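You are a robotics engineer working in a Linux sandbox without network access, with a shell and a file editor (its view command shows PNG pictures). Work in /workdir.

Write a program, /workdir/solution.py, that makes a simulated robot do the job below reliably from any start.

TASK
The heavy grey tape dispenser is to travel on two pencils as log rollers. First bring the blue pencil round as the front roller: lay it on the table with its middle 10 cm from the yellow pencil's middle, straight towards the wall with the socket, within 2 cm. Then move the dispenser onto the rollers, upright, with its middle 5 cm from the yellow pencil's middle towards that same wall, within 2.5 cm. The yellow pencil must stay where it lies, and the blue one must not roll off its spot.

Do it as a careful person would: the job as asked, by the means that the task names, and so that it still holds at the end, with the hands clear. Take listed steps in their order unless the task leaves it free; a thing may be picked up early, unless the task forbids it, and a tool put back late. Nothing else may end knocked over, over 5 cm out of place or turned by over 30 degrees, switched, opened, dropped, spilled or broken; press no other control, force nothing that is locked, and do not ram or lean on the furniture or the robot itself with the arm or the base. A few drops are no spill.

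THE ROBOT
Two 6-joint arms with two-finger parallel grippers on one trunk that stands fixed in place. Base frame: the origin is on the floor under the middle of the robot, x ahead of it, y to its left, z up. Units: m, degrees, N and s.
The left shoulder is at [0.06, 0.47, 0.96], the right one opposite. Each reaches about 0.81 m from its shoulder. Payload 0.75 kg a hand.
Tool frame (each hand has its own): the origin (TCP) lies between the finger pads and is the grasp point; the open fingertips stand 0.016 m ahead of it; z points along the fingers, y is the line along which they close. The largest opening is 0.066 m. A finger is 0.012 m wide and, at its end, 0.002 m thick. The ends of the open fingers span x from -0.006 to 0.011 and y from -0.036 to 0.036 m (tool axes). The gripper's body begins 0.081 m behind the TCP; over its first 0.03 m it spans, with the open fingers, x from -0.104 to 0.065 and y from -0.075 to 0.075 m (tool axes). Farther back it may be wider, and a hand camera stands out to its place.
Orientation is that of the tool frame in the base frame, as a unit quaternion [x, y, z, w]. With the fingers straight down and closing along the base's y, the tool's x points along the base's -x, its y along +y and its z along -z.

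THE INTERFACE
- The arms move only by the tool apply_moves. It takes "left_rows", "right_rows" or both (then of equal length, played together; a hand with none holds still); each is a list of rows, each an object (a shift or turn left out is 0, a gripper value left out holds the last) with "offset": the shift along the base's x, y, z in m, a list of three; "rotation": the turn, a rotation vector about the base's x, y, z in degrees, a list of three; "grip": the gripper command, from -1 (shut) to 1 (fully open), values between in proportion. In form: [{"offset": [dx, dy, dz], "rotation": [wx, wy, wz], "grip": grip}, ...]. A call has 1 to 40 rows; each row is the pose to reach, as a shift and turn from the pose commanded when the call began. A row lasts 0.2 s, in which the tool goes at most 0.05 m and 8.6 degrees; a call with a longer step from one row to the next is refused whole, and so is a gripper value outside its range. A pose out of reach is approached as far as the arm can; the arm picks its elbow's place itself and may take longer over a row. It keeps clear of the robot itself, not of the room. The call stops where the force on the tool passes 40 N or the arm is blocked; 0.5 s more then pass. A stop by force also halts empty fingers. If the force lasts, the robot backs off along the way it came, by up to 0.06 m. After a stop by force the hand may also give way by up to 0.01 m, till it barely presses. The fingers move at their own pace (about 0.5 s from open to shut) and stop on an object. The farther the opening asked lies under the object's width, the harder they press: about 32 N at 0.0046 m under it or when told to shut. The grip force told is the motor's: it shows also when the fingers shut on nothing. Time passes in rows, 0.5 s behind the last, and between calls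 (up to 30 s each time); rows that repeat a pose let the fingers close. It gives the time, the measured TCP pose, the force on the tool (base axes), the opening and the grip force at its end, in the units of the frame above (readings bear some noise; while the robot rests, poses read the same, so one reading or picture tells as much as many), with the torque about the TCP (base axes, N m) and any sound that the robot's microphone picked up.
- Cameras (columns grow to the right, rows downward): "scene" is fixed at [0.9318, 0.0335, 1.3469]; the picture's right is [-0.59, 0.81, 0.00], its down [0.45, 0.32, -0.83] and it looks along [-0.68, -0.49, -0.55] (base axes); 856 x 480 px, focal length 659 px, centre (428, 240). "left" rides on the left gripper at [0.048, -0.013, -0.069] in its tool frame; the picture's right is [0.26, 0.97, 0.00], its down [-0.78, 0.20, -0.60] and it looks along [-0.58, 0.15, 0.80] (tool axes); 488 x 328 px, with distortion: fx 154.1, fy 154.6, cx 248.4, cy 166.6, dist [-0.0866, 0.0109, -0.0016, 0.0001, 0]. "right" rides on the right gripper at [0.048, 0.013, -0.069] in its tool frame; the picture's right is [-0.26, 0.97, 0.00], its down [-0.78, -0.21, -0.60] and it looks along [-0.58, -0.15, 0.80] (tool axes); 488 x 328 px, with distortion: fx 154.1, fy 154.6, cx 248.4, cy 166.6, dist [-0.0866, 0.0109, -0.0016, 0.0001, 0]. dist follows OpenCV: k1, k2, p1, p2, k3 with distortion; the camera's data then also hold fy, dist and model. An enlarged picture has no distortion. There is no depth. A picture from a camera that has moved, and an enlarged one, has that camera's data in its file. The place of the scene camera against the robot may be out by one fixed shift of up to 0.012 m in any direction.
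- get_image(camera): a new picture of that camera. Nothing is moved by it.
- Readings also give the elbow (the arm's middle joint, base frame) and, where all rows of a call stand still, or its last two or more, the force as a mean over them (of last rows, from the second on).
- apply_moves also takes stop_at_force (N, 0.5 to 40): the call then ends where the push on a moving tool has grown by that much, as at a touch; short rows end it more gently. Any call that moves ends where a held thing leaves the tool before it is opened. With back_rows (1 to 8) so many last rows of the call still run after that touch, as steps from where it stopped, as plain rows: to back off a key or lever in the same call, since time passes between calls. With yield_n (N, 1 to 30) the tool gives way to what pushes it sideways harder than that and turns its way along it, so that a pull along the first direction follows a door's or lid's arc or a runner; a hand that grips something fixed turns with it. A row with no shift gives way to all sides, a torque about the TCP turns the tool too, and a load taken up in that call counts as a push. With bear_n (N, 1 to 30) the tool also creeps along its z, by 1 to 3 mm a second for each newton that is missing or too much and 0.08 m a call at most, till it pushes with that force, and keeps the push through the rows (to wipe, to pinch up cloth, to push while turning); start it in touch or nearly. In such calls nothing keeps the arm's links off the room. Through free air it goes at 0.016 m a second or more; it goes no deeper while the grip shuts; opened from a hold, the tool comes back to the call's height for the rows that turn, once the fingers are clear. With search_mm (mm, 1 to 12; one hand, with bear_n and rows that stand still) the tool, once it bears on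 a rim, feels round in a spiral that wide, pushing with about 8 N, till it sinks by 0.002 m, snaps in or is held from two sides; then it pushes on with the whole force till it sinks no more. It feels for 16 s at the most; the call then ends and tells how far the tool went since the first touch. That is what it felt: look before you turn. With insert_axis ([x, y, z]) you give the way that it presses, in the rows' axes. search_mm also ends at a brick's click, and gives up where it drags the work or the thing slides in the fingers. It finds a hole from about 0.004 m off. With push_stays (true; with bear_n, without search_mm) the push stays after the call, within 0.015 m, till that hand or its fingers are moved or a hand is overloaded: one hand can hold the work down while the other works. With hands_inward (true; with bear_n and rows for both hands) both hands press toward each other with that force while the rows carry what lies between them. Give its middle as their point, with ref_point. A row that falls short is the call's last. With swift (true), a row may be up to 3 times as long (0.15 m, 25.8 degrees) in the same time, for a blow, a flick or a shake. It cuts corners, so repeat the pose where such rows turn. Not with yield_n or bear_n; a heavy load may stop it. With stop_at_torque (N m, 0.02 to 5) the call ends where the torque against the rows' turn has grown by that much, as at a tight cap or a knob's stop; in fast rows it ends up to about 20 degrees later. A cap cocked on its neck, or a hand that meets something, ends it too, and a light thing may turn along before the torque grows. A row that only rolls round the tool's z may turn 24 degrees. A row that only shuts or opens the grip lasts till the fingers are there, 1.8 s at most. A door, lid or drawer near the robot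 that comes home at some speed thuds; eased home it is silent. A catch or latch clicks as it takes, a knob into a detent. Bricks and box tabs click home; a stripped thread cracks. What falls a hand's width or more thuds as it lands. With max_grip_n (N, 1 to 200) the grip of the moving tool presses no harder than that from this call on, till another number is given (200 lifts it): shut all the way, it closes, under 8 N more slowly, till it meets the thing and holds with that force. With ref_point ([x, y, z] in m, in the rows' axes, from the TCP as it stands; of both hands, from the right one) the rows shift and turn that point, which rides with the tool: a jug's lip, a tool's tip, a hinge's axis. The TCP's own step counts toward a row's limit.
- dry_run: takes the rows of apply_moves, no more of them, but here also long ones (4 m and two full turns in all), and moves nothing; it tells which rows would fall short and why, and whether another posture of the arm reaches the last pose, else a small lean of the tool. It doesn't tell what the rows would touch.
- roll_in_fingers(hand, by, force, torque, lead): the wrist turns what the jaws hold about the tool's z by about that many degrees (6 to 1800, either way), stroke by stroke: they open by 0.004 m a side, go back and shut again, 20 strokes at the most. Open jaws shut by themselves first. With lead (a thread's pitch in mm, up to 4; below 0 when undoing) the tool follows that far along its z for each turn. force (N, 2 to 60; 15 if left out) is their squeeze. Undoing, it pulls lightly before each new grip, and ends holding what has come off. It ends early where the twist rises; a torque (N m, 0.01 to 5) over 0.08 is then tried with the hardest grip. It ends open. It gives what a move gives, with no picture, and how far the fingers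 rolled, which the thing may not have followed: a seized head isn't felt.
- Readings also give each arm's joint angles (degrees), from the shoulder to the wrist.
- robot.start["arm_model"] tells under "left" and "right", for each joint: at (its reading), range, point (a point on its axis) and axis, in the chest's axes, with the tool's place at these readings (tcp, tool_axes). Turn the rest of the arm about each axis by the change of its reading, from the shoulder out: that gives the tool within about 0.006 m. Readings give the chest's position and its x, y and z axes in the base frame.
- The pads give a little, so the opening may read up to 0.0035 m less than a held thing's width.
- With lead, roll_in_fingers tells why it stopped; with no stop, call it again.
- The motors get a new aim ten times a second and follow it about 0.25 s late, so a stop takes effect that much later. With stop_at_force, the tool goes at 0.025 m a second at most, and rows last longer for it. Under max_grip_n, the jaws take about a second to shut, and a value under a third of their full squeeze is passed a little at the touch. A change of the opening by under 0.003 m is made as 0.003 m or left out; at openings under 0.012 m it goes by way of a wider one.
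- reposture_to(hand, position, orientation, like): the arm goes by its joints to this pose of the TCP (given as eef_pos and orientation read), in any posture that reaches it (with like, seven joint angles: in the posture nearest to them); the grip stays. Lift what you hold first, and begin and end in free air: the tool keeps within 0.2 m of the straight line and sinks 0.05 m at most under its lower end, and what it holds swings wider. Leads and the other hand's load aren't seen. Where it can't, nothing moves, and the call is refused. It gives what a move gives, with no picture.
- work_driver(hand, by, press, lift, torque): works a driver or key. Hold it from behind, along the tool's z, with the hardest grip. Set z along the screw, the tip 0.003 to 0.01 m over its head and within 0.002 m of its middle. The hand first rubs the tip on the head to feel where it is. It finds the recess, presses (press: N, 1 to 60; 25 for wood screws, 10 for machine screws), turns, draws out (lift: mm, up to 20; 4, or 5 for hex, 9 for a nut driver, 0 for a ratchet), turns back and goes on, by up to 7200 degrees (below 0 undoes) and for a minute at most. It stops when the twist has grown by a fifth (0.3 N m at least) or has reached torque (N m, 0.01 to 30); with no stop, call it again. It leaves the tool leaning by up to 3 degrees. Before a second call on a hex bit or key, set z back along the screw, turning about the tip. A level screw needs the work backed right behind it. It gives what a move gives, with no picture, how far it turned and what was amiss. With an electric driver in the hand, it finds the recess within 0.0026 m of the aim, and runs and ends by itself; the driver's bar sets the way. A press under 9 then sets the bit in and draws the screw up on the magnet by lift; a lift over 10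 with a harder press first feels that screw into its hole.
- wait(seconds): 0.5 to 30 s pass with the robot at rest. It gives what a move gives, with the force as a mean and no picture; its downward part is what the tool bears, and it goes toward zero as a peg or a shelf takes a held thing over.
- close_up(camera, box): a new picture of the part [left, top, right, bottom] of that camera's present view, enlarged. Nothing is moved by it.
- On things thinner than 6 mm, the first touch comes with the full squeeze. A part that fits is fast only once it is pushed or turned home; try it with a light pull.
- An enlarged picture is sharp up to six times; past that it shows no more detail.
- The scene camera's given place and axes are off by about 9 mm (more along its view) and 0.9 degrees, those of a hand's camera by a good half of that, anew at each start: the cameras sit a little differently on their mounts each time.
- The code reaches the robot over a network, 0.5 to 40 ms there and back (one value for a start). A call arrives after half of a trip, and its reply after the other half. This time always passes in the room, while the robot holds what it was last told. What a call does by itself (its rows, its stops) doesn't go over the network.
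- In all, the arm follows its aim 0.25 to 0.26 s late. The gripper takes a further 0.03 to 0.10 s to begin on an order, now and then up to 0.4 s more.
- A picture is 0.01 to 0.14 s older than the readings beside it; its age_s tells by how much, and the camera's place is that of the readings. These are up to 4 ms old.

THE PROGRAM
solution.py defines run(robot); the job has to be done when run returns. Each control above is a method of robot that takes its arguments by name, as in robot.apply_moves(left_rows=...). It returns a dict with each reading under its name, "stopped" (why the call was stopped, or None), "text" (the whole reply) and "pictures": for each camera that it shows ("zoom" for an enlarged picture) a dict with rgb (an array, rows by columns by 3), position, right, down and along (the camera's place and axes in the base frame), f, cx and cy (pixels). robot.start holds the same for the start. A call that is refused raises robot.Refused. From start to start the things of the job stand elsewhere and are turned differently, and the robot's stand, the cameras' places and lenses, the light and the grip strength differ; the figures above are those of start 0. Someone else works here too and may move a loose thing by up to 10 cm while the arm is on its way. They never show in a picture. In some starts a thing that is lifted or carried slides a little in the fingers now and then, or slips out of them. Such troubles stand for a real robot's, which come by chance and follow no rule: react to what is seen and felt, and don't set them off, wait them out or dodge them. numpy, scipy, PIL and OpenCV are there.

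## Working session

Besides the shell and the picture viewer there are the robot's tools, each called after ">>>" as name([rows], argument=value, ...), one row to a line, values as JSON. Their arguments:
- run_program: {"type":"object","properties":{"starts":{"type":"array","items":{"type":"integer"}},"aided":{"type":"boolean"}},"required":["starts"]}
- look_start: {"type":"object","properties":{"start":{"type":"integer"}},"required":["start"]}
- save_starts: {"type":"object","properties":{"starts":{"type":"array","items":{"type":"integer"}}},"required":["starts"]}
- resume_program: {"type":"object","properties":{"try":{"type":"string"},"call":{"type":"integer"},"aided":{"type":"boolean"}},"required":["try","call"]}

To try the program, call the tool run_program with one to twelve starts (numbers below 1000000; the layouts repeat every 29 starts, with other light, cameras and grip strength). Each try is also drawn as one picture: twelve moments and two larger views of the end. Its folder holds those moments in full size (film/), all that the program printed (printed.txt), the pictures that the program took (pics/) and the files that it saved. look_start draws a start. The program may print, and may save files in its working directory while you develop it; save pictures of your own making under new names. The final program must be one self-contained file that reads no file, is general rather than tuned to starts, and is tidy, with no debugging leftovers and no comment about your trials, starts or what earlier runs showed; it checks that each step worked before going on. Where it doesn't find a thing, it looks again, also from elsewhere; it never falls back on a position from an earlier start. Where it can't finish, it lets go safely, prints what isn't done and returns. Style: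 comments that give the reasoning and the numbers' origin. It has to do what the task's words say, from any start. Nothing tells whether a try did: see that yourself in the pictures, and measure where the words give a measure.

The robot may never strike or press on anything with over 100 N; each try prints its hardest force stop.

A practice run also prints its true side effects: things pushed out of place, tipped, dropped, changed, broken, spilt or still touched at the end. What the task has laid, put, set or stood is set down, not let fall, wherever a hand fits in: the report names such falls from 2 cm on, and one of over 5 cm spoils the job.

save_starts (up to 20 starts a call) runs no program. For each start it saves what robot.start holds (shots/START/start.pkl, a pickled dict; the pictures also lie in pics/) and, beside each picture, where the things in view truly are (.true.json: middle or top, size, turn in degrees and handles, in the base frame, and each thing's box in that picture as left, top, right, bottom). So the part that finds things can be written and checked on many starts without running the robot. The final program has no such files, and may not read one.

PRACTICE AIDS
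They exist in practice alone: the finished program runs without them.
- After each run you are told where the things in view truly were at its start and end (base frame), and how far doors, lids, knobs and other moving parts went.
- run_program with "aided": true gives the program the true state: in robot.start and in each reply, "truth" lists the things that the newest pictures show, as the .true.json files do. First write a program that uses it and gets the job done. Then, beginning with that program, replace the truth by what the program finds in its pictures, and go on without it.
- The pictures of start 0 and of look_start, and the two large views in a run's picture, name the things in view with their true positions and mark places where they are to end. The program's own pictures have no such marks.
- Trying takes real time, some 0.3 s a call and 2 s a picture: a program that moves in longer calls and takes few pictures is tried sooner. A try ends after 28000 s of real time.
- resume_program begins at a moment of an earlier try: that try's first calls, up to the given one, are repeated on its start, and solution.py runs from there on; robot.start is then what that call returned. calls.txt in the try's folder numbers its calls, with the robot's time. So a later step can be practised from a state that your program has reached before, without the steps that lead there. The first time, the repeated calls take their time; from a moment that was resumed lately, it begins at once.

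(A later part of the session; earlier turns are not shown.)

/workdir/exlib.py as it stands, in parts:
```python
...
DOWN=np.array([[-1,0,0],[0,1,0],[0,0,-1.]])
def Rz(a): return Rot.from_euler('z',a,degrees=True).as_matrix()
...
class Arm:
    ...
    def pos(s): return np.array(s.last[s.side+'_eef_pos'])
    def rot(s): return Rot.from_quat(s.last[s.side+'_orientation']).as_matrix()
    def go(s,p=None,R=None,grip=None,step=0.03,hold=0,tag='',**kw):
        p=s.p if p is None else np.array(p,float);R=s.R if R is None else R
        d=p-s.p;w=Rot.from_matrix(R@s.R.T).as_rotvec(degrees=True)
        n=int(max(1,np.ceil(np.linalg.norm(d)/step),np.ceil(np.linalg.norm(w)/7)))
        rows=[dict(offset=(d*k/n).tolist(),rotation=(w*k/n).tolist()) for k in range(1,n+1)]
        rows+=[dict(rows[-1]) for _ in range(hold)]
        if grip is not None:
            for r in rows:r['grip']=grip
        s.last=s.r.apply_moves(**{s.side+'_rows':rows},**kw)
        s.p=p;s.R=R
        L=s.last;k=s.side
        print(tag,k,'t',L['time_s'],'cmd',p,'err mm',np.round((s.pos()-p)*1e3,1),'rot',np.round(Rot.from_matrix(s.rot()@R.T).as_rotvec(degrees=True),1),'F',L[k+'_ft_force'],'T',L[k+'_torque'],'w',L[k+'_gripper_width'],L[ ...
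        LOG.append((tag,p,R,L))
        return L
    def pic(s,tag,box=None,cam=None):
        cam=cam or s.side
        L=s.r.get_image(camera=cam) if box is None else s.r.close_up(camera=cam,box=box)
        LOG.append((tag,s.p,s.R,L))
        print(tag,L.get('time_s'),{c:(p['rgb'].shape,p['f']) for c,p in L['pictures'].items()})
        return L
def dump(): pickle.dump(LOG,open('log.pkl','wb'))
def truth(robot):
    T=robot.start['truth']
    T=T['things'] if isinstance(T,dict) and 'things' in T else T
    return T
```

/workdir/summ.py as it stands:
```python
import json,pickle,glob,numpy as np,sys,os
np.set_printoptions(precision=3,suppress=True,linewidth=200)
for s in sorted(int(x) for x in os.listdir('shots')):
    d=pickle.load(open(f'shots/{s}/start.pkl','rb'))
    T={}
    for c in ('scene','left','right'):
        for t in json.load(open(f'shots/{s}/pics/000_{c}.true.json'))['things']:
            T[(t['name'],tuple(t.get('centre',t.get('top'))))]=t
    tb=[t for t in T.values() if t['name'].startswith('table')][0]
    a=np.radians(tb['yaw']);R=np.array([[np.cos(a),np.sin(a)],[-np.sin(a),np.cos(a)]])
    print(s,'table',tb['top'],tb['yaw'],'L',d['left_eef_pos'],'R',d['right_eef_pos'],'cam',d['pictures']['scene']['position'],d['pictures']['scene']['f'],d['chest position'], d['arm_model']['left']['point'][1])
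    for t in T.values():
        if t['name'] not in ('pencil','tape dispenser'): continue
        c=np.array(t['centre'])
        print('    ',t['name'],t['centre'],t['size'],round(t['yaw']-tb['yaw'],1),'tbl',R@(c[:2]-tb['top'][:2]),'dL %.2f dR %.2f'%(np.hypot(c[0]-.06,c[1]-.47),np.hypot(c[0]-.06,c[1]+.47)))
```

```bash
cd /workdir; ls runs runs/003_start1 runs/003_start1/pics; head -c 7000 runs/003_start1/printed.txt; head -5 runs/003_start1/calls.txt | cut -c1-300
```

```text
runs:
003_start1

runs/003_start1:
calls.txt
film
film.png
log.pkl
pics
printed.txt
solution.py

runs/003_start1/pics:
000_left.json
000_left.png
000_right.json
000_right.png
000_scene.json
000_scene.png
001_zoom.json
001_zoom.png
002_zoom.json
002_zoom.png
003_zoom.json
003_zoom.png
005_right.json
005_right.png
006_zoom.json
006_zoom.png
007_zoom.json
007_zoom.png
009_right.json
009_right.png
011_right.json
011_right.png
013_right.json
013_right.png
028_right.json
028_right.png
032_left.json
032_left.png
034_left.json
034_left.png
035_zoom.json
035_zoom.png
[{'name': 'pencil', 'centre': [0.401, -0.181, 0.764], 'size': [0.172, 0.008, 0.008], 'yaw': -90.0, 'tilt': 0, 'foot_top_z': [0.76, 0.768]}, {'name': 'table front strip', 'top': [0.325, -0.17, 0.76], 'size': [1.2, 0.23], 'yaw': -90.0}, {'name': 'tape dispenser', 'centre': [0.343, 0.127, 0.796], 'size': [0.15, 0.058, 0.072], 'yaw': 0.0, 'tilt': 0, 'foot_top_z': [0.76, 0.832]}, {'name': 'pencil', 'centre': [0.321, -0.034, 0.764], 'size': [0.172, 0.008, 0.008], 'yaw': -90.0, 'tilt': 0, 'foot_top_z': [0.76, 0.768]}, {'name': 'water brush', 'centre': [0.514, -0.119, 0.772], 'size': [0.014, 0.014, 0.
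sc None {'zoom': ((480, 856, 3), 2110.1)}
3.20 times; it has an f, cx and cy of its own dict_keys(['stopped', 'text', '3.20 times; it has an f, cx and cy of its own', 'truth', 'pictures'])
sc2 None {'zoom': ((480, 856, 3), 2170.9)}
scfull None {'zoom': ((480, 856, 3), 659.4)}
above right t 1.4 cmd [ 0.401 -0.181  0.914] err mm [-1.3 -0.2  7. ] rot [ 0.5 -0.3  0.1] F [0.6, 2.1, 6.1] T [-0.2, 0.17, -0.04] w 0.066 0.0 q [40.3, 20.5, 0.0, 88.9, 0.2, 70.1, 40.1] None []
time_s: 1.4
left_eef_pos: [0.3305, 0.1273, 1.0053]
left_orientation: [0.001, 1.0, 0.005, -0.003]
left_ft_force: [2.9, -2.6, 2.9]
left_torque: [0.19, 0.24, 0.0]
left_gripper_width: 0.066
left_finger_force: 0.1
left_joint angles: [51.7, 16.0, 0.0, 79.1, 0.0, 85.6, 51.6]
left_elbow: [0.147, 0.3599, 1.2321]
right_eef_pos: [0.3997, -0.1812, 0.921]
right_orientation: [-0.001, 1.0, 0.004, 0.003]
right_ft_force: [0.6, 2.1, 6.1]
right_torque: [-0.2, 0.17, -0.04]
right_gripper_width: 0.066
right_finger_force: 0.0
right_joint angles: [40.3, 20.5, 0.0, 88.9, 0.2, 70.1, 40.1]
right_elbow: [0.1831, -0.3659, 1.2199]
right joints allow a turn about the tool's z of: [130.0, -210.0]
chest position: [-0.0001, -0.0001, 0.9599]
chest axes: [[1.0, 0.0, 0.0], [0.0, 1.0, 0.0], [0.0, 0.0, 1.0]]
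r15 None {'right': ((328, 488, 3), 154.1)}
r15z None {'zoom': ((327, 488, 3), 127.8)}
r15z2 None {'zoom': ((327, 488, 3), 292.5)}
above right t 2.6 cmd [ 0.401 -0.181  0.824] err mm [-2.  -0.9  7.6] rot [ 0.7 -0.5  0.1] F [2.5, 2.9, 5.8] T [-0.2, 0.18, 0.04] w 0.066 0.1 q [40.3, 27.8, 0.0, 95.9, 0.2, 55.5, 40.0] None []
r6 None {'right': ((328, 488, 3), 154.1)}
half right t 3.5 cmd [ 0.401 -0.181  0.824] err mm [-2.6 -1.5  4.9] rot [ 0.7 -0.5  0.1] F [3.2, 4.0, 5.2] T [-0.27, 0.23, 0.0] w 0.033 0.0 q [40.3, 27.9, 0.0, 96.3, 0.3, 55.0, 40.0] None []
r6h None {'right': ((328, 488, 3), 154.1)}
shut right t 4.5 cmd [ 0.401 -0.181  0.824] err mm [-2.8 -1.7  4.6] rot [ 0.7 -0.5  0.1] F [3.3, 2.9, 4.9] T [-0.24, 0.27, -0.01] w 0.0 25.9 q [40.3, 27.9, 0.0, 96.3, 0.3, 55.0, 40.0] None []
r6s None {'right': ((328, 488, 3), 154.1)}
half right t 5.4 cmd [ 0.401 -0.181  0.824] err mm [-2.8 -1.8  4.4] rot [ 0.6 -0.5  0.1] F [-2.4, -1.5, 3.5] T [-0.06, 0.06, 0.02] w 0.033 0.1 q [40.3, 27.9, 0.0, 96.4, 0.3, 55.0, 40.0] None []
down right t 6.1 cmd [ 0.401 -0.181  0.804] err mm [-1.  -0.1  7.4] rot [ 0.8 -0.6  0.1] F [2.5, 2.8, 5.5] T [-0.21, 0.25, -0.03] w 0.033 0.0 q [40.3, 30.1, 0.0, 96.5, 0.3, 52.5, 39.9] None []
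down right t 6.8 cmd [ 0.401 -0.181  0.799] err mm [-0.8  0.1  6.8] rot [ 0.8 -0.6  0.1] F [2.2, 3.0, 5.7] T [-0.22, 0.24, -0.01] w 0.033 0.1 q [40.3, 30.7, 0.0, 96.6, 0.3, 51.7, 39.9] None []
down right t 7.5 cmd [ 0.401 -0.181  0.794] err mm [-1.1 -0.2  7.2] rot [ 0.8 -0.7  0.1] F [2.0, 2.8, 4.9] T [-0.21, 0.23, 0.02] w 0.033 0.0 q [40.3, 31.2, 0.0, 96.9, 0.3, 51.0, 39.9] None []
down right t 8.3 cmd [ 0.401 -0.181  0.789] err mm [-1.   0.   7.2] rot [ 0.8 -0.6  0.1] F [1.3, 3.1, 5.8] T [-0.22, 0.21, 0.03] w 0.033 0.2 q [40.3, 31.8, 0.0, 96.9, 0.3, 50.3, 39.9] None []
down right t 9.0 cmd [ 0.401 -0.181  0.784] err mm [-0.7  0.   7.2] rot [ 0.8 -0.7  0.1] F [1.9, 3.4, 5.9] T [-0.24, 0.24, 0.03] w 0.033 0.1 q [40.3, 32.4, 0.0, 97.0, 0.3, 49.6, 39.9] None []
down right t 9.7 cmd [ 0.401 -0.181  0.779] err mm [-1.3 -0.2  6.9] rot [ 0.8 -0.7  0.1] F [3.0, 2.2, 6.1] T [-0.23, 0.23, -0.02] w 0.033 0.0 q [40.3, 33.0, 0.0, 97.2, 0.3, 48.8, 39.9] None []
down right t 10.4 cmd [ 0.401 -0.181  0.774] err mm [-0.2 -0.3 11.4] rot [ 1.  -0.8  0.1] F [-1.1, -0.1, 12.9] T [-0.17, 0.37, -0.02] w 0.0326 0.1 q [40.2, 33.1, 0.0, 97.2, 0.3, 48.5, 39.9] None []
down right t 11.1 cmd [ 0.401 -0.181  0.769] err mm [ 0.8  0.1 16. ] rot [ 1.1 -1.   0.3] F [-3.1, -4.4, 21.1] T [-0.07, 0.53, 0.11] w 0.032 0.1 q [40.1, 33.1, 0.0, 97.3, 0.3, 48.2, 39.6] None []
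down right t 11.8 cmd [ 0.401 -0.181  0.764] err mm [ 1.7  0.2 21.2] rot [ 1.1 -1.3  0.5] F [-9.0, -10.8, 28.3] T [-0.05, 0.56, 0.19] w 0.0318 0.1 q [40.1, 33.1, 0.0, 97.3, 0.2, 47.9, 39.4] None []
down right t 12.6 cmd [ 0.401 -0.181  0.759] err mm [ 7.3  0.  25.6] rot [ 1.7 -2.3  0.2] F [-9.0, -12.0, 25.7] T [-0.05, 0.43, 0.13] w 0.0322 0.1 q [39.8, 33.2, 0.0, 97.2, -0.2, 46.7, 39.6] None []
down right t 13.3 cmd [ 0.401 -0.181  0.754] err mm [ 7.7  0.6 30.2] rot [ 1.8 -2.5  0.1] F [-11.8, -14.1, 33.4] T [-0.14, 0.54, 0.23] w 0.0317 0.1 q [39.8, 33.2, 0.0, 97.2, -0.2, 46.5, 39.7] None []
rlow None {'right': ((328, 488, 3), 154.1)}
up right t 15.0 cmd [ 0.401 -0.181  0.914] err mm [ -3.6  -4.2 -15.8] rot [-1.1  1.4 -0.2] F [0.1, -0.5, -9.0] T [0.14, -0.27, 0.01] w 0.033 0.0 q [40.1, 22.8, 0.0, 89.9, 0.1, 69.1, 40.2] None []
above left t 16.1 cmd [0.343 0.127 0.946] err mm [-2.2 -0.7  9.5] rot [-0.5 -0.5  0. ] F [2.4, -3.6, 6.7] T [0.19, 0.23, 0.04] w 0.066 0.0 q [50.8, 18.1, 0.0, 85.6, 0.0, 75.6, 50.7] None []
l15 None {'left': ((328, 488, 3), 154.1)}
above left t 17.3 cmd [0.343 0.127 0.876] err mm [-0.7 -0.2  9. ] rot [-0.6 -0.6  0. ] F [1.8, -3.6, 5.9] T [0.25, 0.23, 0.02] w 0.066 0.1 q [50.6, 22.7, 0.0, 92.8, 0.0, 63.7, 50.6] None []
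l8 None {'left': ((328, 488, 3), 154.1)}
l8z None {'zoom': ((327, 488, 3), 208.8)}
1 0.0 s close_up
2 0.1 s close_up
3 0.1 s close_up
4 1.4 s apply_moves
5 1.4 s get_image
```

```bash
cd /workdir; cat > mont.py <<'E'
import sys
from PIL import Image, ImageDraw
def mont(files,out,cols=3,w=None):
    ims=[Image.open(f).convert('RGB') if isinstance(f,str) else Image.fromarray(f) for f in files]
    w=w or max(i.width for i in ims)
    ims=[i.resize((w,int(i.height*w/i.width)),Image.LANCZOS) if i.width!=w else i for i in ims]
    h=max(i.height for i in ims)
    W=Image.new('RGB',(w*cols,h*((len(ims)+cols-1)//cols)))
    for k,i in enumerate(ims):
        if isinstance(files[k],str): ImageDraw.Draw(i).text((4,4),files[k][-30:],fill='red')
        W.paste(i,(w*(k%cols),h*(k//cols)))
    W.save(out)
if __name__=='__main__':
    mont(sys.argv[4:],sys.argv[1],int(sys.argv[2]),int(sys.argv[3]))
E
P=runs/003_start1/pics; python3 mont.py pics/a.png 2 856 $P/001_zoom.png $P/002_zoom.png;  python3 mont.py pics/b.png 3 560 $P/005_right.png $P/006_zoom.png $P/007_zoom.png $P/009_right.png $P/013_right.png $P/028_right.png $P/032_left.png $P/034_left.png $P/035_zoom.png; cat $P/007_zoom.json
```

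```text
{"position": [0.3514, -0.1693, 0.99], "right": [0.253, 0.9674, 0.0089], "down": [0.7734, -0.2077, 0.5989], "along": [0.5813, -0.1446, -0.8008], "f": 292.5, "cx": 240.3, "cy": 219.7, "age_s": 0.016}
```

View /workdir/pics/a.png

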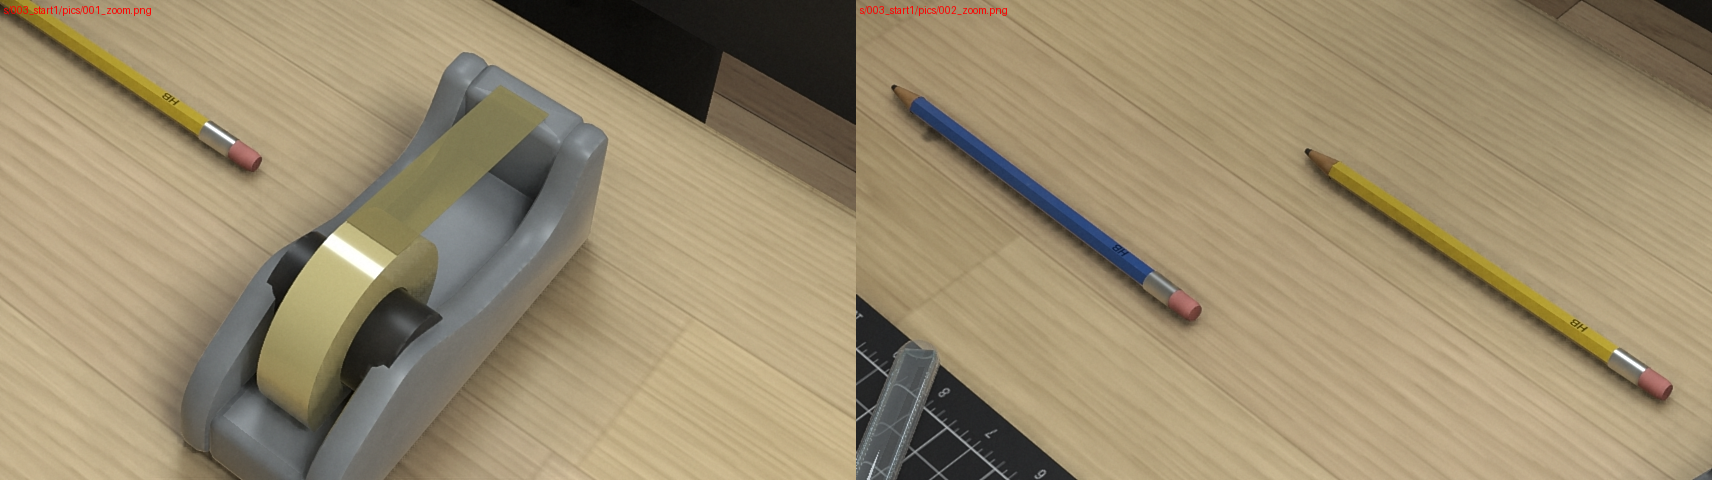

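View /workdir/pics/b.png

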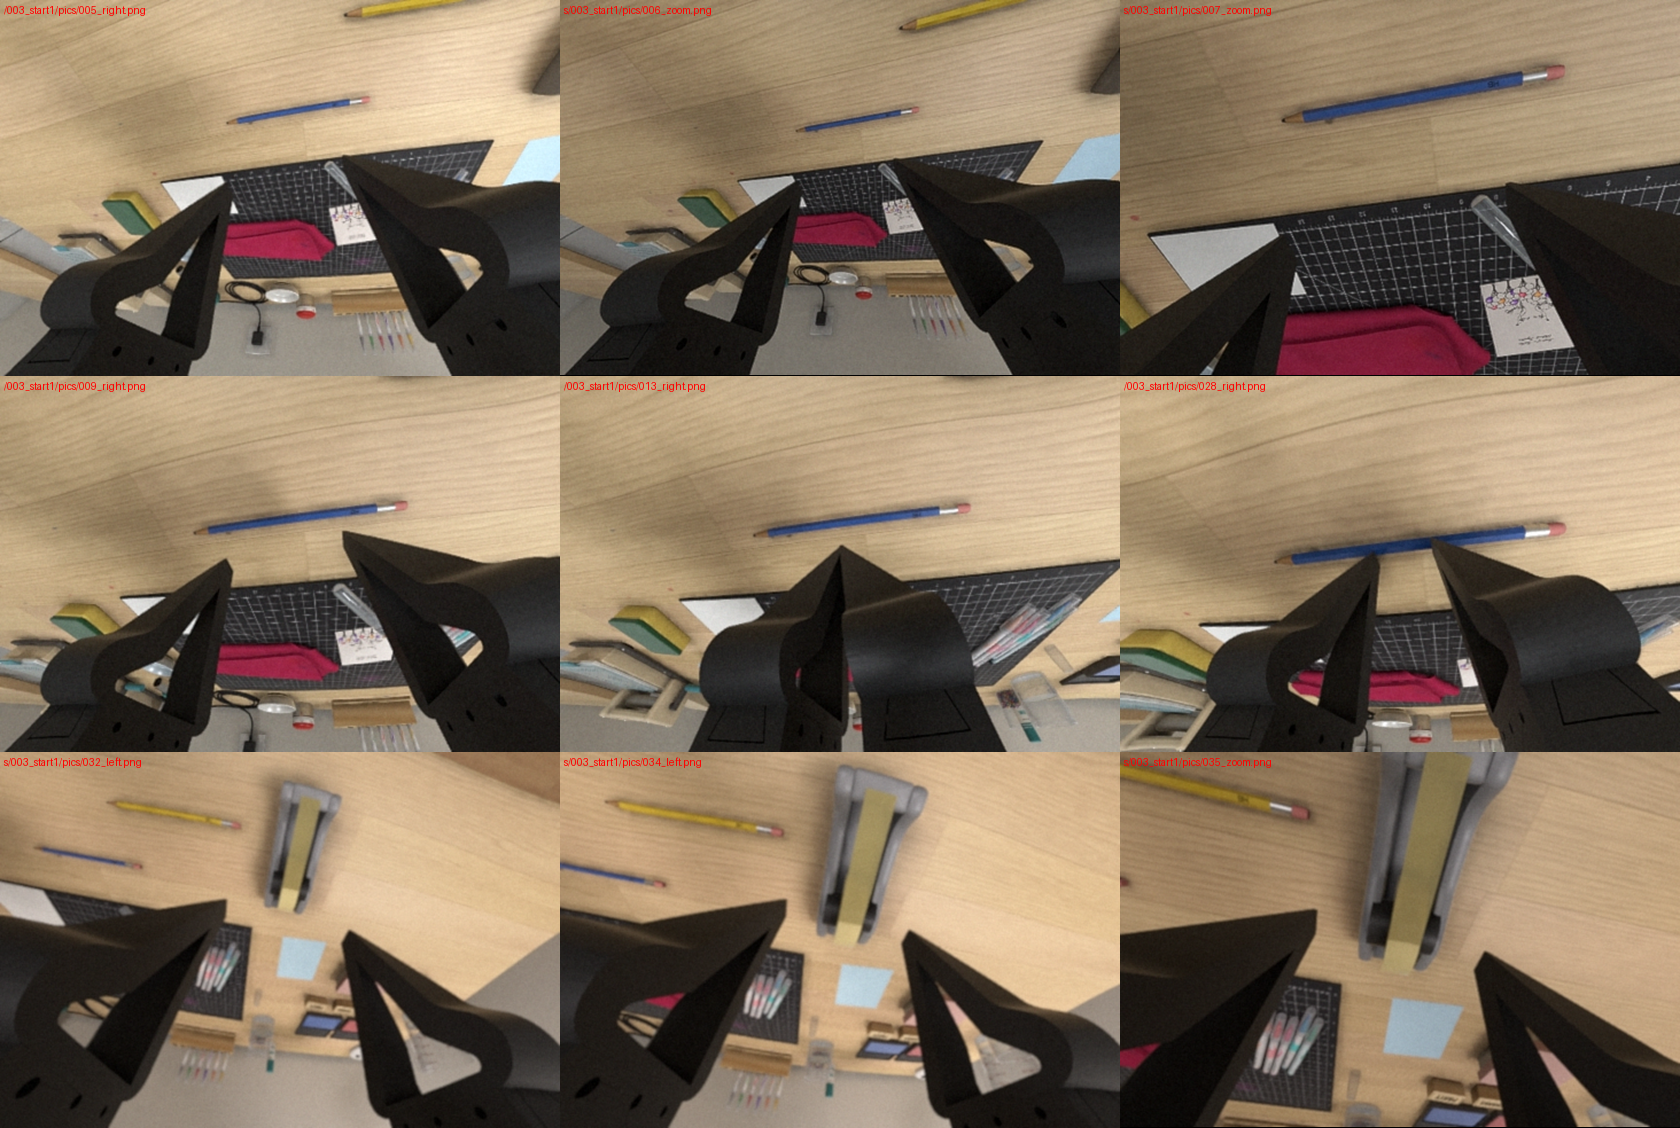

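```bash
cd /workdir
cat >> exlib.py <<'E'
def proj(c,P):
    P=np.atleast_2d(P)-c['position'];x=P@c['right']/(P@c['along']);y=P@c['down']/(P@c['along'])
    if 'dist' in c:
        k1,k2,p1,p2,k3=c['dist'];r=x*x+y*y;g=1+k1*r+k2*r*r+k3*r**3
        x,y=x*g+2*p1*x*y+p2*(r+2*x*x),y*g+p1*(r+2*y*y)+2*p2*x*y
    return np.c_[c['cx']+c['f']*x,c['cy']+c.get('fy',c['f'])*y]
def corners(t):
    s=np.array([[a,b,c] for a in(-.5,.5) for b in(-.5,.5) for c in(-.5,.5)])*t['size']
    return s@Rz(t['yaw']).T+t['centre']
def boxof(c,P,pad):
    u=proj(c,P);h,w=c['rgb'].shape[:2]
    b=[max(0,u[:,0].min()-pad),max(0,u[:,1].min()-pad),min(w,u[:,0].max()+pad),min(h,u[:,1].max()+pad)]
    return [int(v) for v in b] if b[2]-b[0]>12 and b[3]-b[1]>12 else None
def things(robot):
    T=truth(robot);p=[t for t in T if t['name']=='pencil'];d=[t for t in T if t['name']=='tape dispenser'][0]
    p.sort(key=lambda t:np.linalg.norm(np.subtract(t['centre'],d['centre'])))
    return dict(yellow=p[0],blue=p[1],disp=d)
def handcam(A):
    s=A.r.start;c=dict(s['pictures'][A.side]);R0=Rot.from_quat(s[A.side+'_orientation']).as_matrix();D=A.rot()@R0.T
    c['position']=A.pos()+D@(c['position']-s[A.side+'_eef_pos'])
    for k in('right','down','along'):c[k]=D@c[k]
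    return c
E
sed -i 's/^        print(tag/        say(tag/' exlib.py; cat >> exlib.py <<'E'
def say(*a): print(*a,file=open('dev.txt','a'))
E
cat exlib.py > solution.py; cat >> solution.py <<'E'
def run(robot):
    L=Arm(robot,'left');R=Arm(robot,'right');T=things(robot)
    yaw=T['disp']['yaw'];v=Rz(yaw)[:,0];u=Rz(yaw)[:,1];Z=np.array([0,0,1.])
    c={k:np.array(t['centre'][:2]+[0.76]) for k,t in T.items()}
    sc=robot.start['pictures']['scene']
    park={'left':[0.30,0.47,1.05],'right':[0.30,-0.47,1.05]}
    def look(A,tag,names):
        for k in names:
            b=boxof(handcam(A),corners(T[k]),22)
            if b: A.pic(tag+':'+k,b)
    def tips(A,tag):
        A.pic(tag+':tips',boxof(handcam(A),np.array([[0,-.036,.016],[0,.036,.016]])@A.rot().T+A.pos(),25))
    for A in (L,R):
        A.go([A.p[0],A.p[1],1.05],tag='up');A.go(park[A.side],tag='park')
    for k in T: L.pic('scene:'+k,boxof(sc,corners(T[k]),22),'scene')
    L.pic('scene:all',boxof(sc,np.vstack([corners(t) for t in T.values()]),80),'scene')
    L.pic('scene:full',None,'scene')
    R.go((c['blue']+c['yellow'])/2+Z*.2,Rz(yaw)@DOWN,tag='survey',hold=3);R.pic('survey:full');look(R,'survey',T);tips(R,'survey')
    R.go(c['blue']+Z*.2+.04*u,Rz(yaw+90)@DOWN,tag='b20',hold=3);R.pic('b20:full');look(R,'b20',['blue','yellow'])
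    R.go(c['blue']+Z*.1,tag='b10',hold=3);tips(R,'b10');R.go(grip=-.3,tag='b10');look(R,'b10',['blue','yellow'])
    R.go(c['yellow']+.1*v+Z*.1,tag='g10',hold=3);R.pic('g10:full')
    R.go(R.p+Z*.1);R.go(park['right'],DOWN,grip=1)
    A=L if np.hypot(*(c['disp'][:2]-[.06,.47]))<.7 else R
    A.go(c['disp']+Z*.22,Rz(yaw)@DOWN,tag='d22',hold=3);A.pic('d22:full');look(A,'d22',T);tips(A,'d22')
    A.go(c['disp']+Z*.10,tag='d10',hold=3);A.pic('d10:full');look(A,'d10',T)
    A.go(c['disp']+Z*.16,tag='d16',hold=3);look(A,'d16',T)
    A.go(c['yellow']+.05*v+Z*.16,tag='y16',hold=3);look(A,'y16',T)
    dump()
E
```

```text
(no output)
```

>>> run_program(starts=[0,3,9,14,24,58], aided=true)

```text
start 0: the program ran to its end; ended at 36 s after 47 calls; force stops 0; side effects: none; picture: runs/004_start0/film.png
truly, at the start (base frame, m): pencil middle [0.42, -0.776, 0.764], turned -135.0 degrees; table front strip top [0.392, -0.704, 0.76], turned -135.0 degrees; tape dispenser middle [0.689, -0.421, 0.796], turned -45.0 degrees; pencil middle [0.507, -0.575, 0.764], turned -135.0 degrees
truly, at the end (base frame, m): pencil middle [0.42, -0.776, 0.764], turned -135.0 degrees; table front strip top [0.392, -0.704, 0.76], turned -135.0 degrees; tape dispenser middle [0.689, -0.421, 0.796], turned -45.0 degrees; pencil middle [0.507, -0.575, 0.764], turned -135.0 degrees; water brush middle [0.563, -0.801, 0.772], turned 102.0 degrees; pen cap middle [0.669, -0.739, 0.771], turned -148.0 degrees; pen cap middle [0.694, -0.7, 0.771], turned -150.0 degrees; pen cap middle [0.684, -0.739, 0.771], turned 29.0 degrees; brush head middle [0.63, -0.812, 0.772], turned 106.0 degrees; pen cap middle [0.696, -0.732, 0.771], turned -140.0 degrees; pen cap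 middle [0.712, -0.707, 0.771], turned 27.0 degrees; harbour brush pen middle [0.72, -0.749, 0.77], turned -150.0 degrees; melon brush pen middle [0.697, -0.787, 0.77], turned -148.0 degrees; rosehip brush pen middle [0.712, -0.786, 0.77], turned 29.0 degrees; flamingo card middle [0.651, -0.86, 0.765], its own corners [[0.631, -0.794, 0.765], [0.581, -0.859, 0.765], [0.671, -0.927, 0.765], [0.721, -0.862, 0.765]], 100% lying open; lagoon brush pen middle [0.738, -0.755, 0.77], turned 27.0 degrees

start 3: the program ran to its end; ended at 36 s after 47 calls; force stops 0; side effects: none; picture: runs/004_start3/film.png
truly, at the start (base frame, m): pencil middle [0.396, -0.111, 0.764], turned -90.0 degrees; table front strip top [0.325, -0.07, 0.76], turned -90.0 degrees; tape dispenser middle [0.341, 0.205, 0.796], turned 0.0 degrees; pencil middle [0.301, 0.068, 0.764], turned -90.0 degrees; pen cap middle [0.536, 0.146, 0.771], turned -105.0 degrees; pen cap middle [0.553, 0.154, 0.771], turned 72.0 degrees; blue card middle [0.535, 0.285, 0.76], its own corners [[0.476, 0.322, 0.76], [0.481, 0.24, 0.76], [0.594, 0.248, 0.76], [0.589, 0.33, 0.76]], 100% lying open; pen cap middle [0.546, 0.1, 0.771], turned -103.0 degrees; pen cap middle [0.56, 0.125, 0.771], turned -95.0 degrees; pen cap middle [0.556, 0.111, 0.771], turned 74.0 degrees; water brush middle [0.514, -0.019, 0.772], turned 147.0 degrees; harbour brush pen middle [0.589, 0.13, 0.77], turned -105.0 degrees; lagoon brush pen middle [0.606, 0.137, 0.77], turned 72.0 degrees; gift box lid middle [0.535, 0.43, 0.788], turned -94.0 degrees; melon brush pen middle [0.599, 0.086, 0.77], turned -103.0 degrees; brush head middle [0.57, 0.022, 0.772], turned 151.0 degrees
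truly, at the end (base frame, m): pencil middle [0.396, -0.111, 0.764], turned -90.0 degrees; table front strip top [0.325, -0.07, 0.76], turned -90.0 degrees; tape dispenser middle [0.341, 0.205, 0.796], turned 0.0 degrees; pencil middle [0.301, 0.068, 0.764], turned -90.0 degrees; water brush middle [0.514, -0.019, 0.772], turned 147.0 degrees; pen cap middle [0.546, 0.1, 0.771], turned -103.0 degrees; pen cap middle [0.536, 0.146, 0.771], turned -105.0 degrees; pen cap middle [0.556, 0.111, 0.771], turned 74.0 degrees; pen cap middle [0.56, 0.125, 0.771], turned -95.0 degrees; pen cap middle [0.553, 0.154, 0.771], turned 72.0 degrees; brush head middle [0.57, 0.022, 0.772], turned 151.0 degrees; harbour brush pen middle [0.589, 0.13, 0.77], turned -105.0 degrees; melon brush pen middle [0.599, 0.086, 0.77], turned -103.0 degrees; rosehip brush pen middle [0.609, 0.097, 0.77], turned 74.0 degrees; lagoon brush pen middle [0.606, 0.137, 0.77], turned 72.0 degrees; foxglove brush pen middle [0.613, 0.11, 0.77], turned -95.0 degrees
truly, parts that move: embossing folder turns from 0 (shut) to 104 (open) degrees: -0 at the start, -0 to -0 on the way, -0 at the end; press bed slides from 0 (shut) to 235 (open) mm: 0 at the start, 0 to 0 on the way, 0 at the end

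start 9: the program ran to its end; ended at 36 s after 47 calls; force stops 0; side effects: none; picture: runs/004_start9/film.png
truly, at the start (base frame, m): pencil middle [0.415, -0.186, 0.764], turned -90.0 degrees; table front strip top [0.325, -0.22, 0.76], turned -90.0 degrees; tape dispenser middle [0.287, 0.078, 0.796], turned 0.0 degrees; pencil middle [0.319, -0.05, 0.764], turned -90.0 degrees; water brush middle [0.514, -0.169, 0.772], turned 147.0 degrees; brush head middle [0.57, -0.128, 0.772], turned 151.0 degrees; blue card middle [0.535, 0.135, 0.76], its own corners [[0.476, 0.172, 0.76], [0.481, 0.09, 0.76], [0.594, 0.098, 0.76], [0.589, 0.18, 0.76]], 100% lying open; flamingo card middle [0.619, -0.148, 0.765], its own corners [[0.557, -0.115, 0.765], [0.568, -0.197, 0.765], [0.68, -0.181, 0.765], [0.669, -0.1, 0.765]], 100% lying open; gift box lid middle [0.535, 0.28, 0.788], turned -94.0 degrees; blank white card middle [0.517, -0.416, 0.765], its own corners [[0.475, -0.472, 0.765], [0.557, -0.473, 0.765], [0.559, -0.36, 0.765], [0.477, -0.359, 0.765]], 100% lying open; melon brush pen middle [0.599, -0.064, 0.77], turned -103.0 degrees; gift box middle [0.535, 0.28, 0.776], turned -94.0 degrees; rosehip brush pen middle [0.609, -0.053, 0.77], turned 74.0 degrees; glass craft mat middle [0.65, -0.221, 0.762], turned -90.0 degrees; foxglove brush pen middle [0.613, -0.04, 0.77], turned -95.0 degrees; terry cloth middle [0.644, -0.318, 0.772], its own corners [[0.656, -0.223, 0.768], [0.629, -0.369, 0.768], [0.631, -0.452, 0.772], [0.604, -0.241, 0.781]], 52% lying open
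truly, at the end (base frame, m): pencil middle [0.415, -0.186, 0.764], turned -90.0 degrees; table front strip top [0.325, -0.22, 0.76], turned -90.0 degrees; tape dispenser middle [0.287, 0.078, 0.796], turned 0.0 degrees; pencil middle [0.319, -0.05, 0.764], turned -90.0 degrees; pen cap middle [0.536, -0.004, 0.771], turned -105.0 degrees; pen cap middle [0.556, -0.039, 0.771], turned 74.0 degrees; pen cap middle [0.553, 0.004, 0.771], turned 72.0 degrees; pen cap middle [0.56, -0.025, 0.771], turned -95.0 degrees; water brush middle [0.514, -0.169, 0.772], turned 147.0 degrees; harbour brush pen middle [0.588, -0.02, 0.77], turned -105.0 degrees; blue card middle [0.535, 0.135, 0.76], its own corners [[0.476, 0.172, 0.76], [0.481, 0.09, 0.76], [0.594, 0.098, 0.76], [0.589, 0.18, 0.76]], 100% lying open; melon brush pen middle [0.599, -0.064, 0.77], turned -103.0 degrees; lagoon brush pen middle [0.606, -0.013, 0.77], turned 72.0 degrees; rosehip brush pen middle [0.609, -0.053, 0.77], turned 74.0 degrees; foxglove brush pen middle [0.613, -0.04, 0.77], turned -95.0 degrees; blank white card middle [0.517, -0.416, 0.765], its own corners [[0.475, -0.472, 0.765], [0.557, -0.473, 0.765], [0.559, -0.36, 0.765], [0.477, -0.359, 0.765]], 100% lying open

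start 14: the program ran to its end; ended at 37 s after 46 calls; force stops 0; side effects: none; picture: runs/004_start14/film.png
truly, at the start (base frame, m): pencil middle [0.402, -0.218, 0.764], turned -90.0 degrees; table front strip top [0.325, -0.17, 0.76], turned -90.0 degrees; tape dispenser middle [0.369, 0.176, 0.796], turned 0.0 degrees; pencil middle [0.311, -0.003, 0.764], turned -90.0 degrees; pen cap middle [0.536, 0.046, 0.771], turned -105.0 degrees; blue card middle [0.535, 0.185, 0.76], its own corners [[0.476, 0.222, 0.76], [0.481, 0.14, 0.76], [0.594, 0.148, 0.76], [0.589, 0.23, 0.76]], 100% lying open; pen cap middle [0.553, 0.054, 0.771], turned 72.0 degrees; pen cap middle [0.56, 0.025, 0.771], turned -95.0 degrees; pen cap middle [0.546, 0.0, 0.771], turned -103.0 degrees; pen cap middle [0.556, 0.011, 0.771], turned 74.0 degrees; harbour brush pen middle [0.588, 0.03, 0.77], turned -105.0 degrees; lagoon brush pen middle [0.606, 0.038, 0.77], turned 72.0 degrees; gift box lid middle [0.535, 0.33, 0.788], turned -94.0 degrees; gift box middle [0.535, 0.33, 0.776], turned -94.0 degrees; foxglove brush pen middle [0.613, 0.01, 0.77], turned -95.0 degrees; melon brush pen middle [0.599, -0.014, 0.77], turned -103.0 degrees
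truly, at the end (base frame, m): pencil middle [0.402, -0.218, 0.764], turned -90.0 degrees; table front strip top [0.325, -0.17, 0.76], turned -90.0 degrees; tape dispenser middle [0.354, 0.237, 0.796], turned -3.0 degrees; pencil middle [0.311, -0.003, 0.764], turned -90.0 degrees; pen cap middle [0.536, 0.046, 0.771], turned -105.0 degrees; pen cap middle [0.546, 0.0, 0.771], turned -103.0 degrees; pen cap middle [0.556, 0.011, 0.771], turned 74.0 degrees; pen cap middle [0.553, 0.054, 0.771], turned 72.0 degrees; water brush middle [0.514, -0.119, 0.772], turned 147.0 degrees; pen cap middle [0.56, 0.025, 0.771], turned -95.0 degrees; brush head middle [0.57, -0.078, 0.772], turned 151.0 degrees; harbour brush pen middle [0.588, 0.03, 0.77], turned -105.0 degrees; melon brush pen middle [0.599, -0.014, 0.77], turned -103.0 degrees; lagoon brush pen middle [0.606, 0.038, 0.77], turned 72.0 degrees; rosehip brush pen middle [0.609, -0.002, 0.77], turned 74.0 degrees; blue card middle [0.535, 0.185, 0.76], its own corners [[0.476, 0.222, 0.76], [0.481, 0.14, 0.76], [0.594, 0.148, 0.76], [0.589, 0.23, 0.76]], 100% lying open

start 24: the program ran to its end; ended at 36 s after 47 calls; force stops 0; side effects: none; picture: runs/004_start24/film.png
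truly, at the start (base frame, m): pencil middle [0.424, -0.167, 0.764], turned -90.0 degrees; table front strip top [0.325, -0.17, 0.76], turned -90.0 degrees; tape dispenser middle [0.366, 0.195, 0.796], turned 0.0 degrees; pencil middle [0.328, -0.012, 0.764], turned -90.0 degrees; water brush middle [0.514, -0.119, 0.772], turned 147.0 degrees; brush head middle [0.57, -0.078, 0.772], turned 151.0 degrees; blue card middle [0.535, 0.185, 0.76], its own corners [[0.476, 0.222, 0.76], [0.481, 0.14, 0.76], [0.594, 0.148, 0.76], [0.589, 0.23, 0.76]], 100% lying open; pen cap middle [0.546, 0.0, 0.771], turned -103.0 degrees; gift box lid middle [0.535, 0.33, 0.788], turned -94.0 degrees; pen cap middle [0.556, 0.011, 0.771], turned 74.0 degrees; flamingo card middle [0.619, -0.098, 0.765], its own corners [[0.557, -0.065, 0.765], [0.568, -0.147, 0.765], [0.68, -0.131, 0.765], [0.669, -0.05, 0.765]], 100% lying open; pen cap middle [0.536, 0.046, 0.771], turned -105.0 degrees; gift box middle [0.535, 0.33, 0.776], turned -94.0 degrees; pen cap middle [0.56, 0.025, 0.771], turned -95.0 degrees; pen cap middle [0.553, 0.054, 0.771], turned 72.0 degrees; melon brush pen middle [0.599, -0.014, 0.77], turned -103.0 degrees
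truly, at the end (base frame, m): pencil middle [0.424, -0.167, 0.764], turned -90.0 degrees; table front strip top [0.325, -0.17, 0.76], turned -90.0 degrees; tape dispenser middle [0.366, 0.195, 0.796], turned 0.0 degrees; pencil middle [0.328, -0.012, 0.764], turned -90.0 degrees; pen cap middle [0.536, 0.046, 0.771], turned -105.0 degrees; pen cap middle [0.546, 0.0, 0.771], turned -103.0 degrees; water brush middle [0.514, -0.119, 0.772], turned 147.0 degrees; pen cap middle [0.556, 0.011, 0.771], turned 74.0 degrees; pen cap middle [0.56, 0.025, 0.771], turned -95.0 degrees; pen cap middle [0.553, 0.054, 0.771], turned 72.0 degrees; harbour brush pen middle [0.588, 0.03, 0.77], turned -105.0 degrees; melon brush pen middle [0.599, -0.014, 0.77], turned -103.0 degrees; rosehip brush pen middle [0.609, -0.003, 0.77], turned 74.0 degrees; lagoon brush pen middle [0.606, 0.037, 0.77], turned 72.0 degrees; foxglove brush pen middle [0.613, 0.01, 0.77], turned -95.0 degrees; blue card middle [0.535, 0.185, 0.76], its own corners [[0.476, 0.222, 0.76], [0.481, 0.14, 0.76], [0.594, 0.148, 0.76], [0.589, 0.23, 0.76]], 100% lying open

start 58: the program ran to its end; ended at 35 s after 47 calls; force stops 0; side effects: none; picture: runs/004_start58/film.png
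truly, at the start (base frame, m): pencil middle [0.42, -0.776, 0.764], turned -135.0 degrees; table front strip top [0.392, -0.704, 0.76], turned -135.0 degrees; tape dispenser middle [0.689, -0.421, 0.796], turned -45.0 degrees; pencil middle [0.507, -0.575, 0.764], turned -135.0 degrees
truly, at the end (base frame, m): pencil middle [0.42, -0.776, 0.764], turned -135.0 degrees; table front strip top [0.392, -0.704, 0.76], turned -135.0 degrees; tape dispenser middle [0.689, -0.421, 0.796], turned -45.0 degrees; pencil middle [0.507, -0.575, 0.764], turned -135.0 degrees; water brush middle [0.563, -0.801, 0.772], turned 102.0 degrees; pen cap middle [0.669, -0.739, 0.771], turned -148.0 degrees; pen cap middle [0.694, -0.7, 0.771], turned -150.0 degrees; pen cap middle [0.684, -0.739, 0.771], turned 29.0 degrees; brush head middle [0.63, -0.812, 0.772], turned 106.0 degrees; pen cap middle [0.696, -0.732, 0.771], turned -140.0 degrees; pen cap middle [0.712, -0.707, 0.771], turned 27.0 degrees; harbour brush pen middle [0.72, -0.749, 0.77], turned -150.0 degrees; melon brush pen middle [0.697, -0.787, 0.77], turned -148.0 degrees; rosehip brush pen middle [0.712, -0.786, 0.77], turned 29.0 degrees; flamingo card middle [0.651, -0.86, 0.765], its own corners [[0.631, -0.794, 0.765], [0.581, -0.859, 0.765], [0.671, -0.927, 0.765], [0.721, -0.862, 0.765]], 100% lying open; lagoon brush pen middle [0.738, -0.755, 0.77], turned 27.0 degrees
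```

```bash
cd /workdir; cat > ds.py <<'E'
import pickle,numpy as np,glob
def views(run):
    out=[];last={}
    for tag,p,R,L in pickle.load(open(f'runs/{run}/log.pkl','rb')):
        if 'time_s' in L: last=L
        for c,pic in L.get('pictures',{}).items(): out.append(dict(tag=tag,pic=pic,truth=L.get('truth'),read=last,run=run))
    return out
E
python3 -c "
from ds import *;from mont import mont
a=[];b=[]
for s in (0,3,9,14,24,58):
    V={v['tag']:v['pic']['rgb'] for v in views(f'004_start{s}')}
    a.append(V['scene:disp']);b+=[V['scene:all']]
mont(a+b,'pics/a.png',3,640)
"; grep -v None\ { runs/004_start0/dev.txt | cut -c1-210
```

```text
up left t 1.4 cmd [ 0.2877 -0.0304  1.05  ] err mm [ -0.1  -0.8 -42.1] rot [-0.3 -0.1 -0.1] F [-6.7, 13.8, -3.9] T [-0.42, -0.04, -0.04] w 0.0659 0.0 q [65.6, 52.2, 0.0, 16.1, 0.0, 112.3, 65.4] None []
park left t 5.6 cmd [0.3  0.47 1.05] err mm [  2.5  -2.1 -38.3] rot [-1.3  0.3 -0.2] F [13.4, -1.2, 3.0] T [0.07, -0.32, 0.05] w 0.0659 0.1 q [0.1, -20.8, 0.0, 120.5, 0.5, 81.1, -0.3] None []
up right t 6.7 cmd [ 0.3035 -0.4369  1.05  ] err mm [ 0.4  0.2 -8.8] rot [-0.3  1.1  0. ] F [4.0, -1.6, -7.8] T [0.12, -0.33, 0.01] w 0.0659 0.1 q [7.8, -20.2, 0.0, 114.2, -0.1, 87.6, 7.8] None []
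park right t 7.7 cmd [ 0.3  -0.47  1.05] err mm [ 3.6  2.3 -2.9] rot [-0.1  0.6  0.1] F [10.8, 1.6, 0.4] T [0.1, -0.39, -0.05] w 0.0659 0.1 q [0.6, -21.2, 0.0, 114.0, -0.1, 88.1, 0.4] None []
survey right t 11.1 cmd [ 0.4635 -0.6755  0.96  ] err mm [ 0.1  2.2 -1.9] rot [-0.2 -0.2  0.4] F [-13.2, 7.2, -3.6] T [-0.13, -0.34, 0.01] w 0.0659 0.1 q [-26.7, 19.9, 0.0, 82.5, -0.1, 77.5, 17.8] None []
b20 right t 15.0 cmd [ 0.4483 -0.7477  0.96  ] err mm [ 0.6  1.7 -2.6] rot [1.1 0.2 0. ] F [-0.9, 1.6, 3.5] T [0.17, 0.42, 0.0] w 0.0659 0.0 q [-35.7, 25.7, 0.0, 73.4, 0.8, 81.8, -80.9] None []
b10 right t 17.1 cmd [ 0.42  -0.776  0.86 ] err mm [1.8 1.8 1.4] rot [ 0.9 -0.3  0. ] F [2.1, -1.2, 6.3] T [0.22, 0.42, 0.04] w 0.0659 0.1 q [-40.4, 30.2, 0.0, 85.0, 0.9, 65.1, -85.9] None []
b10 right t 18.1 cmd [ 0.42  -0.776  0.86 ] err mm [1.4 2.2 0. ] rot [ 0.9 -0.3  0. ] F [2.9, -1.3, 6.0] T [0.34, 0.26, -0.03] w 0.023 0.1 q [-40.4, 30.2, 0.0, 85.3, 0.8, 64.8, -85.9] None []
g10 right t 20.8 cmd [ 0.5777 -0.6457  0.86  ] err mm [-2.3  0.3 -3.5] rot [0.9 0.2 0. ] F [-22.9, 8.0, -0.7] T [-0.19, -0.36, 0.01] w 0.023 0.0 q [-19.0, 45.3, 0.0, 58.6, 0.7, 76.6, -64.3] None []
 right t 22.4 cmd [ 0.5777 -0.6457  0.96  ] err mm [ -1.8  -0.1 -25.6] rot [1.6 2.5 0.1] F [-3.0, 0.8, -8.1] T [-0.2, -0.36, 0.0] w 0.023 0.1 q [-19.1, 45.3, 0.0, 43.8, 0.7, 93.8, -64.1] None []
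 right t 25.3 cmd [ 0.3  -0.47  1.05] err mm [ 5.8 -1.4 -3.2] rot [0.3 0.3 0.1] F [12.0, -1.4, 3.6] T [0.06, -0.41, 0.0] w 0.0659 0.0 q [-0.6, -21.1, 0.0, 113.9, 0.3, 87.6, -0.8] None []
d22 right t 28.3 cmd [ 0.689 -0.421  0.98 ] err mm [-70.1 -10.3   8.7] rot [-0.5  0.2  8.3] F [-8.9, -1.7, 0.7] T [-0.05, -0.36, 0.03] w 0.0659 0.1 q [4.1, 55.4, 0.0, 13.6, -0.5, 111.2, 40.6] None []
d10 right t 30.6 cmd [ 0.689 -0.421  0.86 ] err mm [-74.  -10.4  -5. ] rot [-0.4  1.9  8.5] F [22.3, 1.2, 0.6] T [-0.12, 0.4, 0.04] w 0.0659 0.0 q [4.1, 49.9, 0.0, 50.2, -0.5, 81.8, 40.7] None []
d16 right t 32.5 cmd [ 0.689 -0.421  0.92 ] err mm [-71.8 -10.3 -13.7] rot [-0.5  2.7  8.4] F [-3.6, -0.6, -8.1] T [-0.04, -0.46, 0.01] w 0.0659 0.2 q [4.1, 49.8, 0.0, 40.6, -0.4, 92.2, 40.7] None []
y16 right t 35.4 cmd [ 0.5424 -0.6104  0.92  ] err mm [-71.1  -7.5  -2.8] rot [0.4 1.7 8.3] F [18.6, -5.2, -0.3] T [0.09, 0.41, 0.01] w 0.0659 0.1 q [-19.6, 20.6, 0.0, 89.4, -0.3, 71.8, 17.1] None []
```

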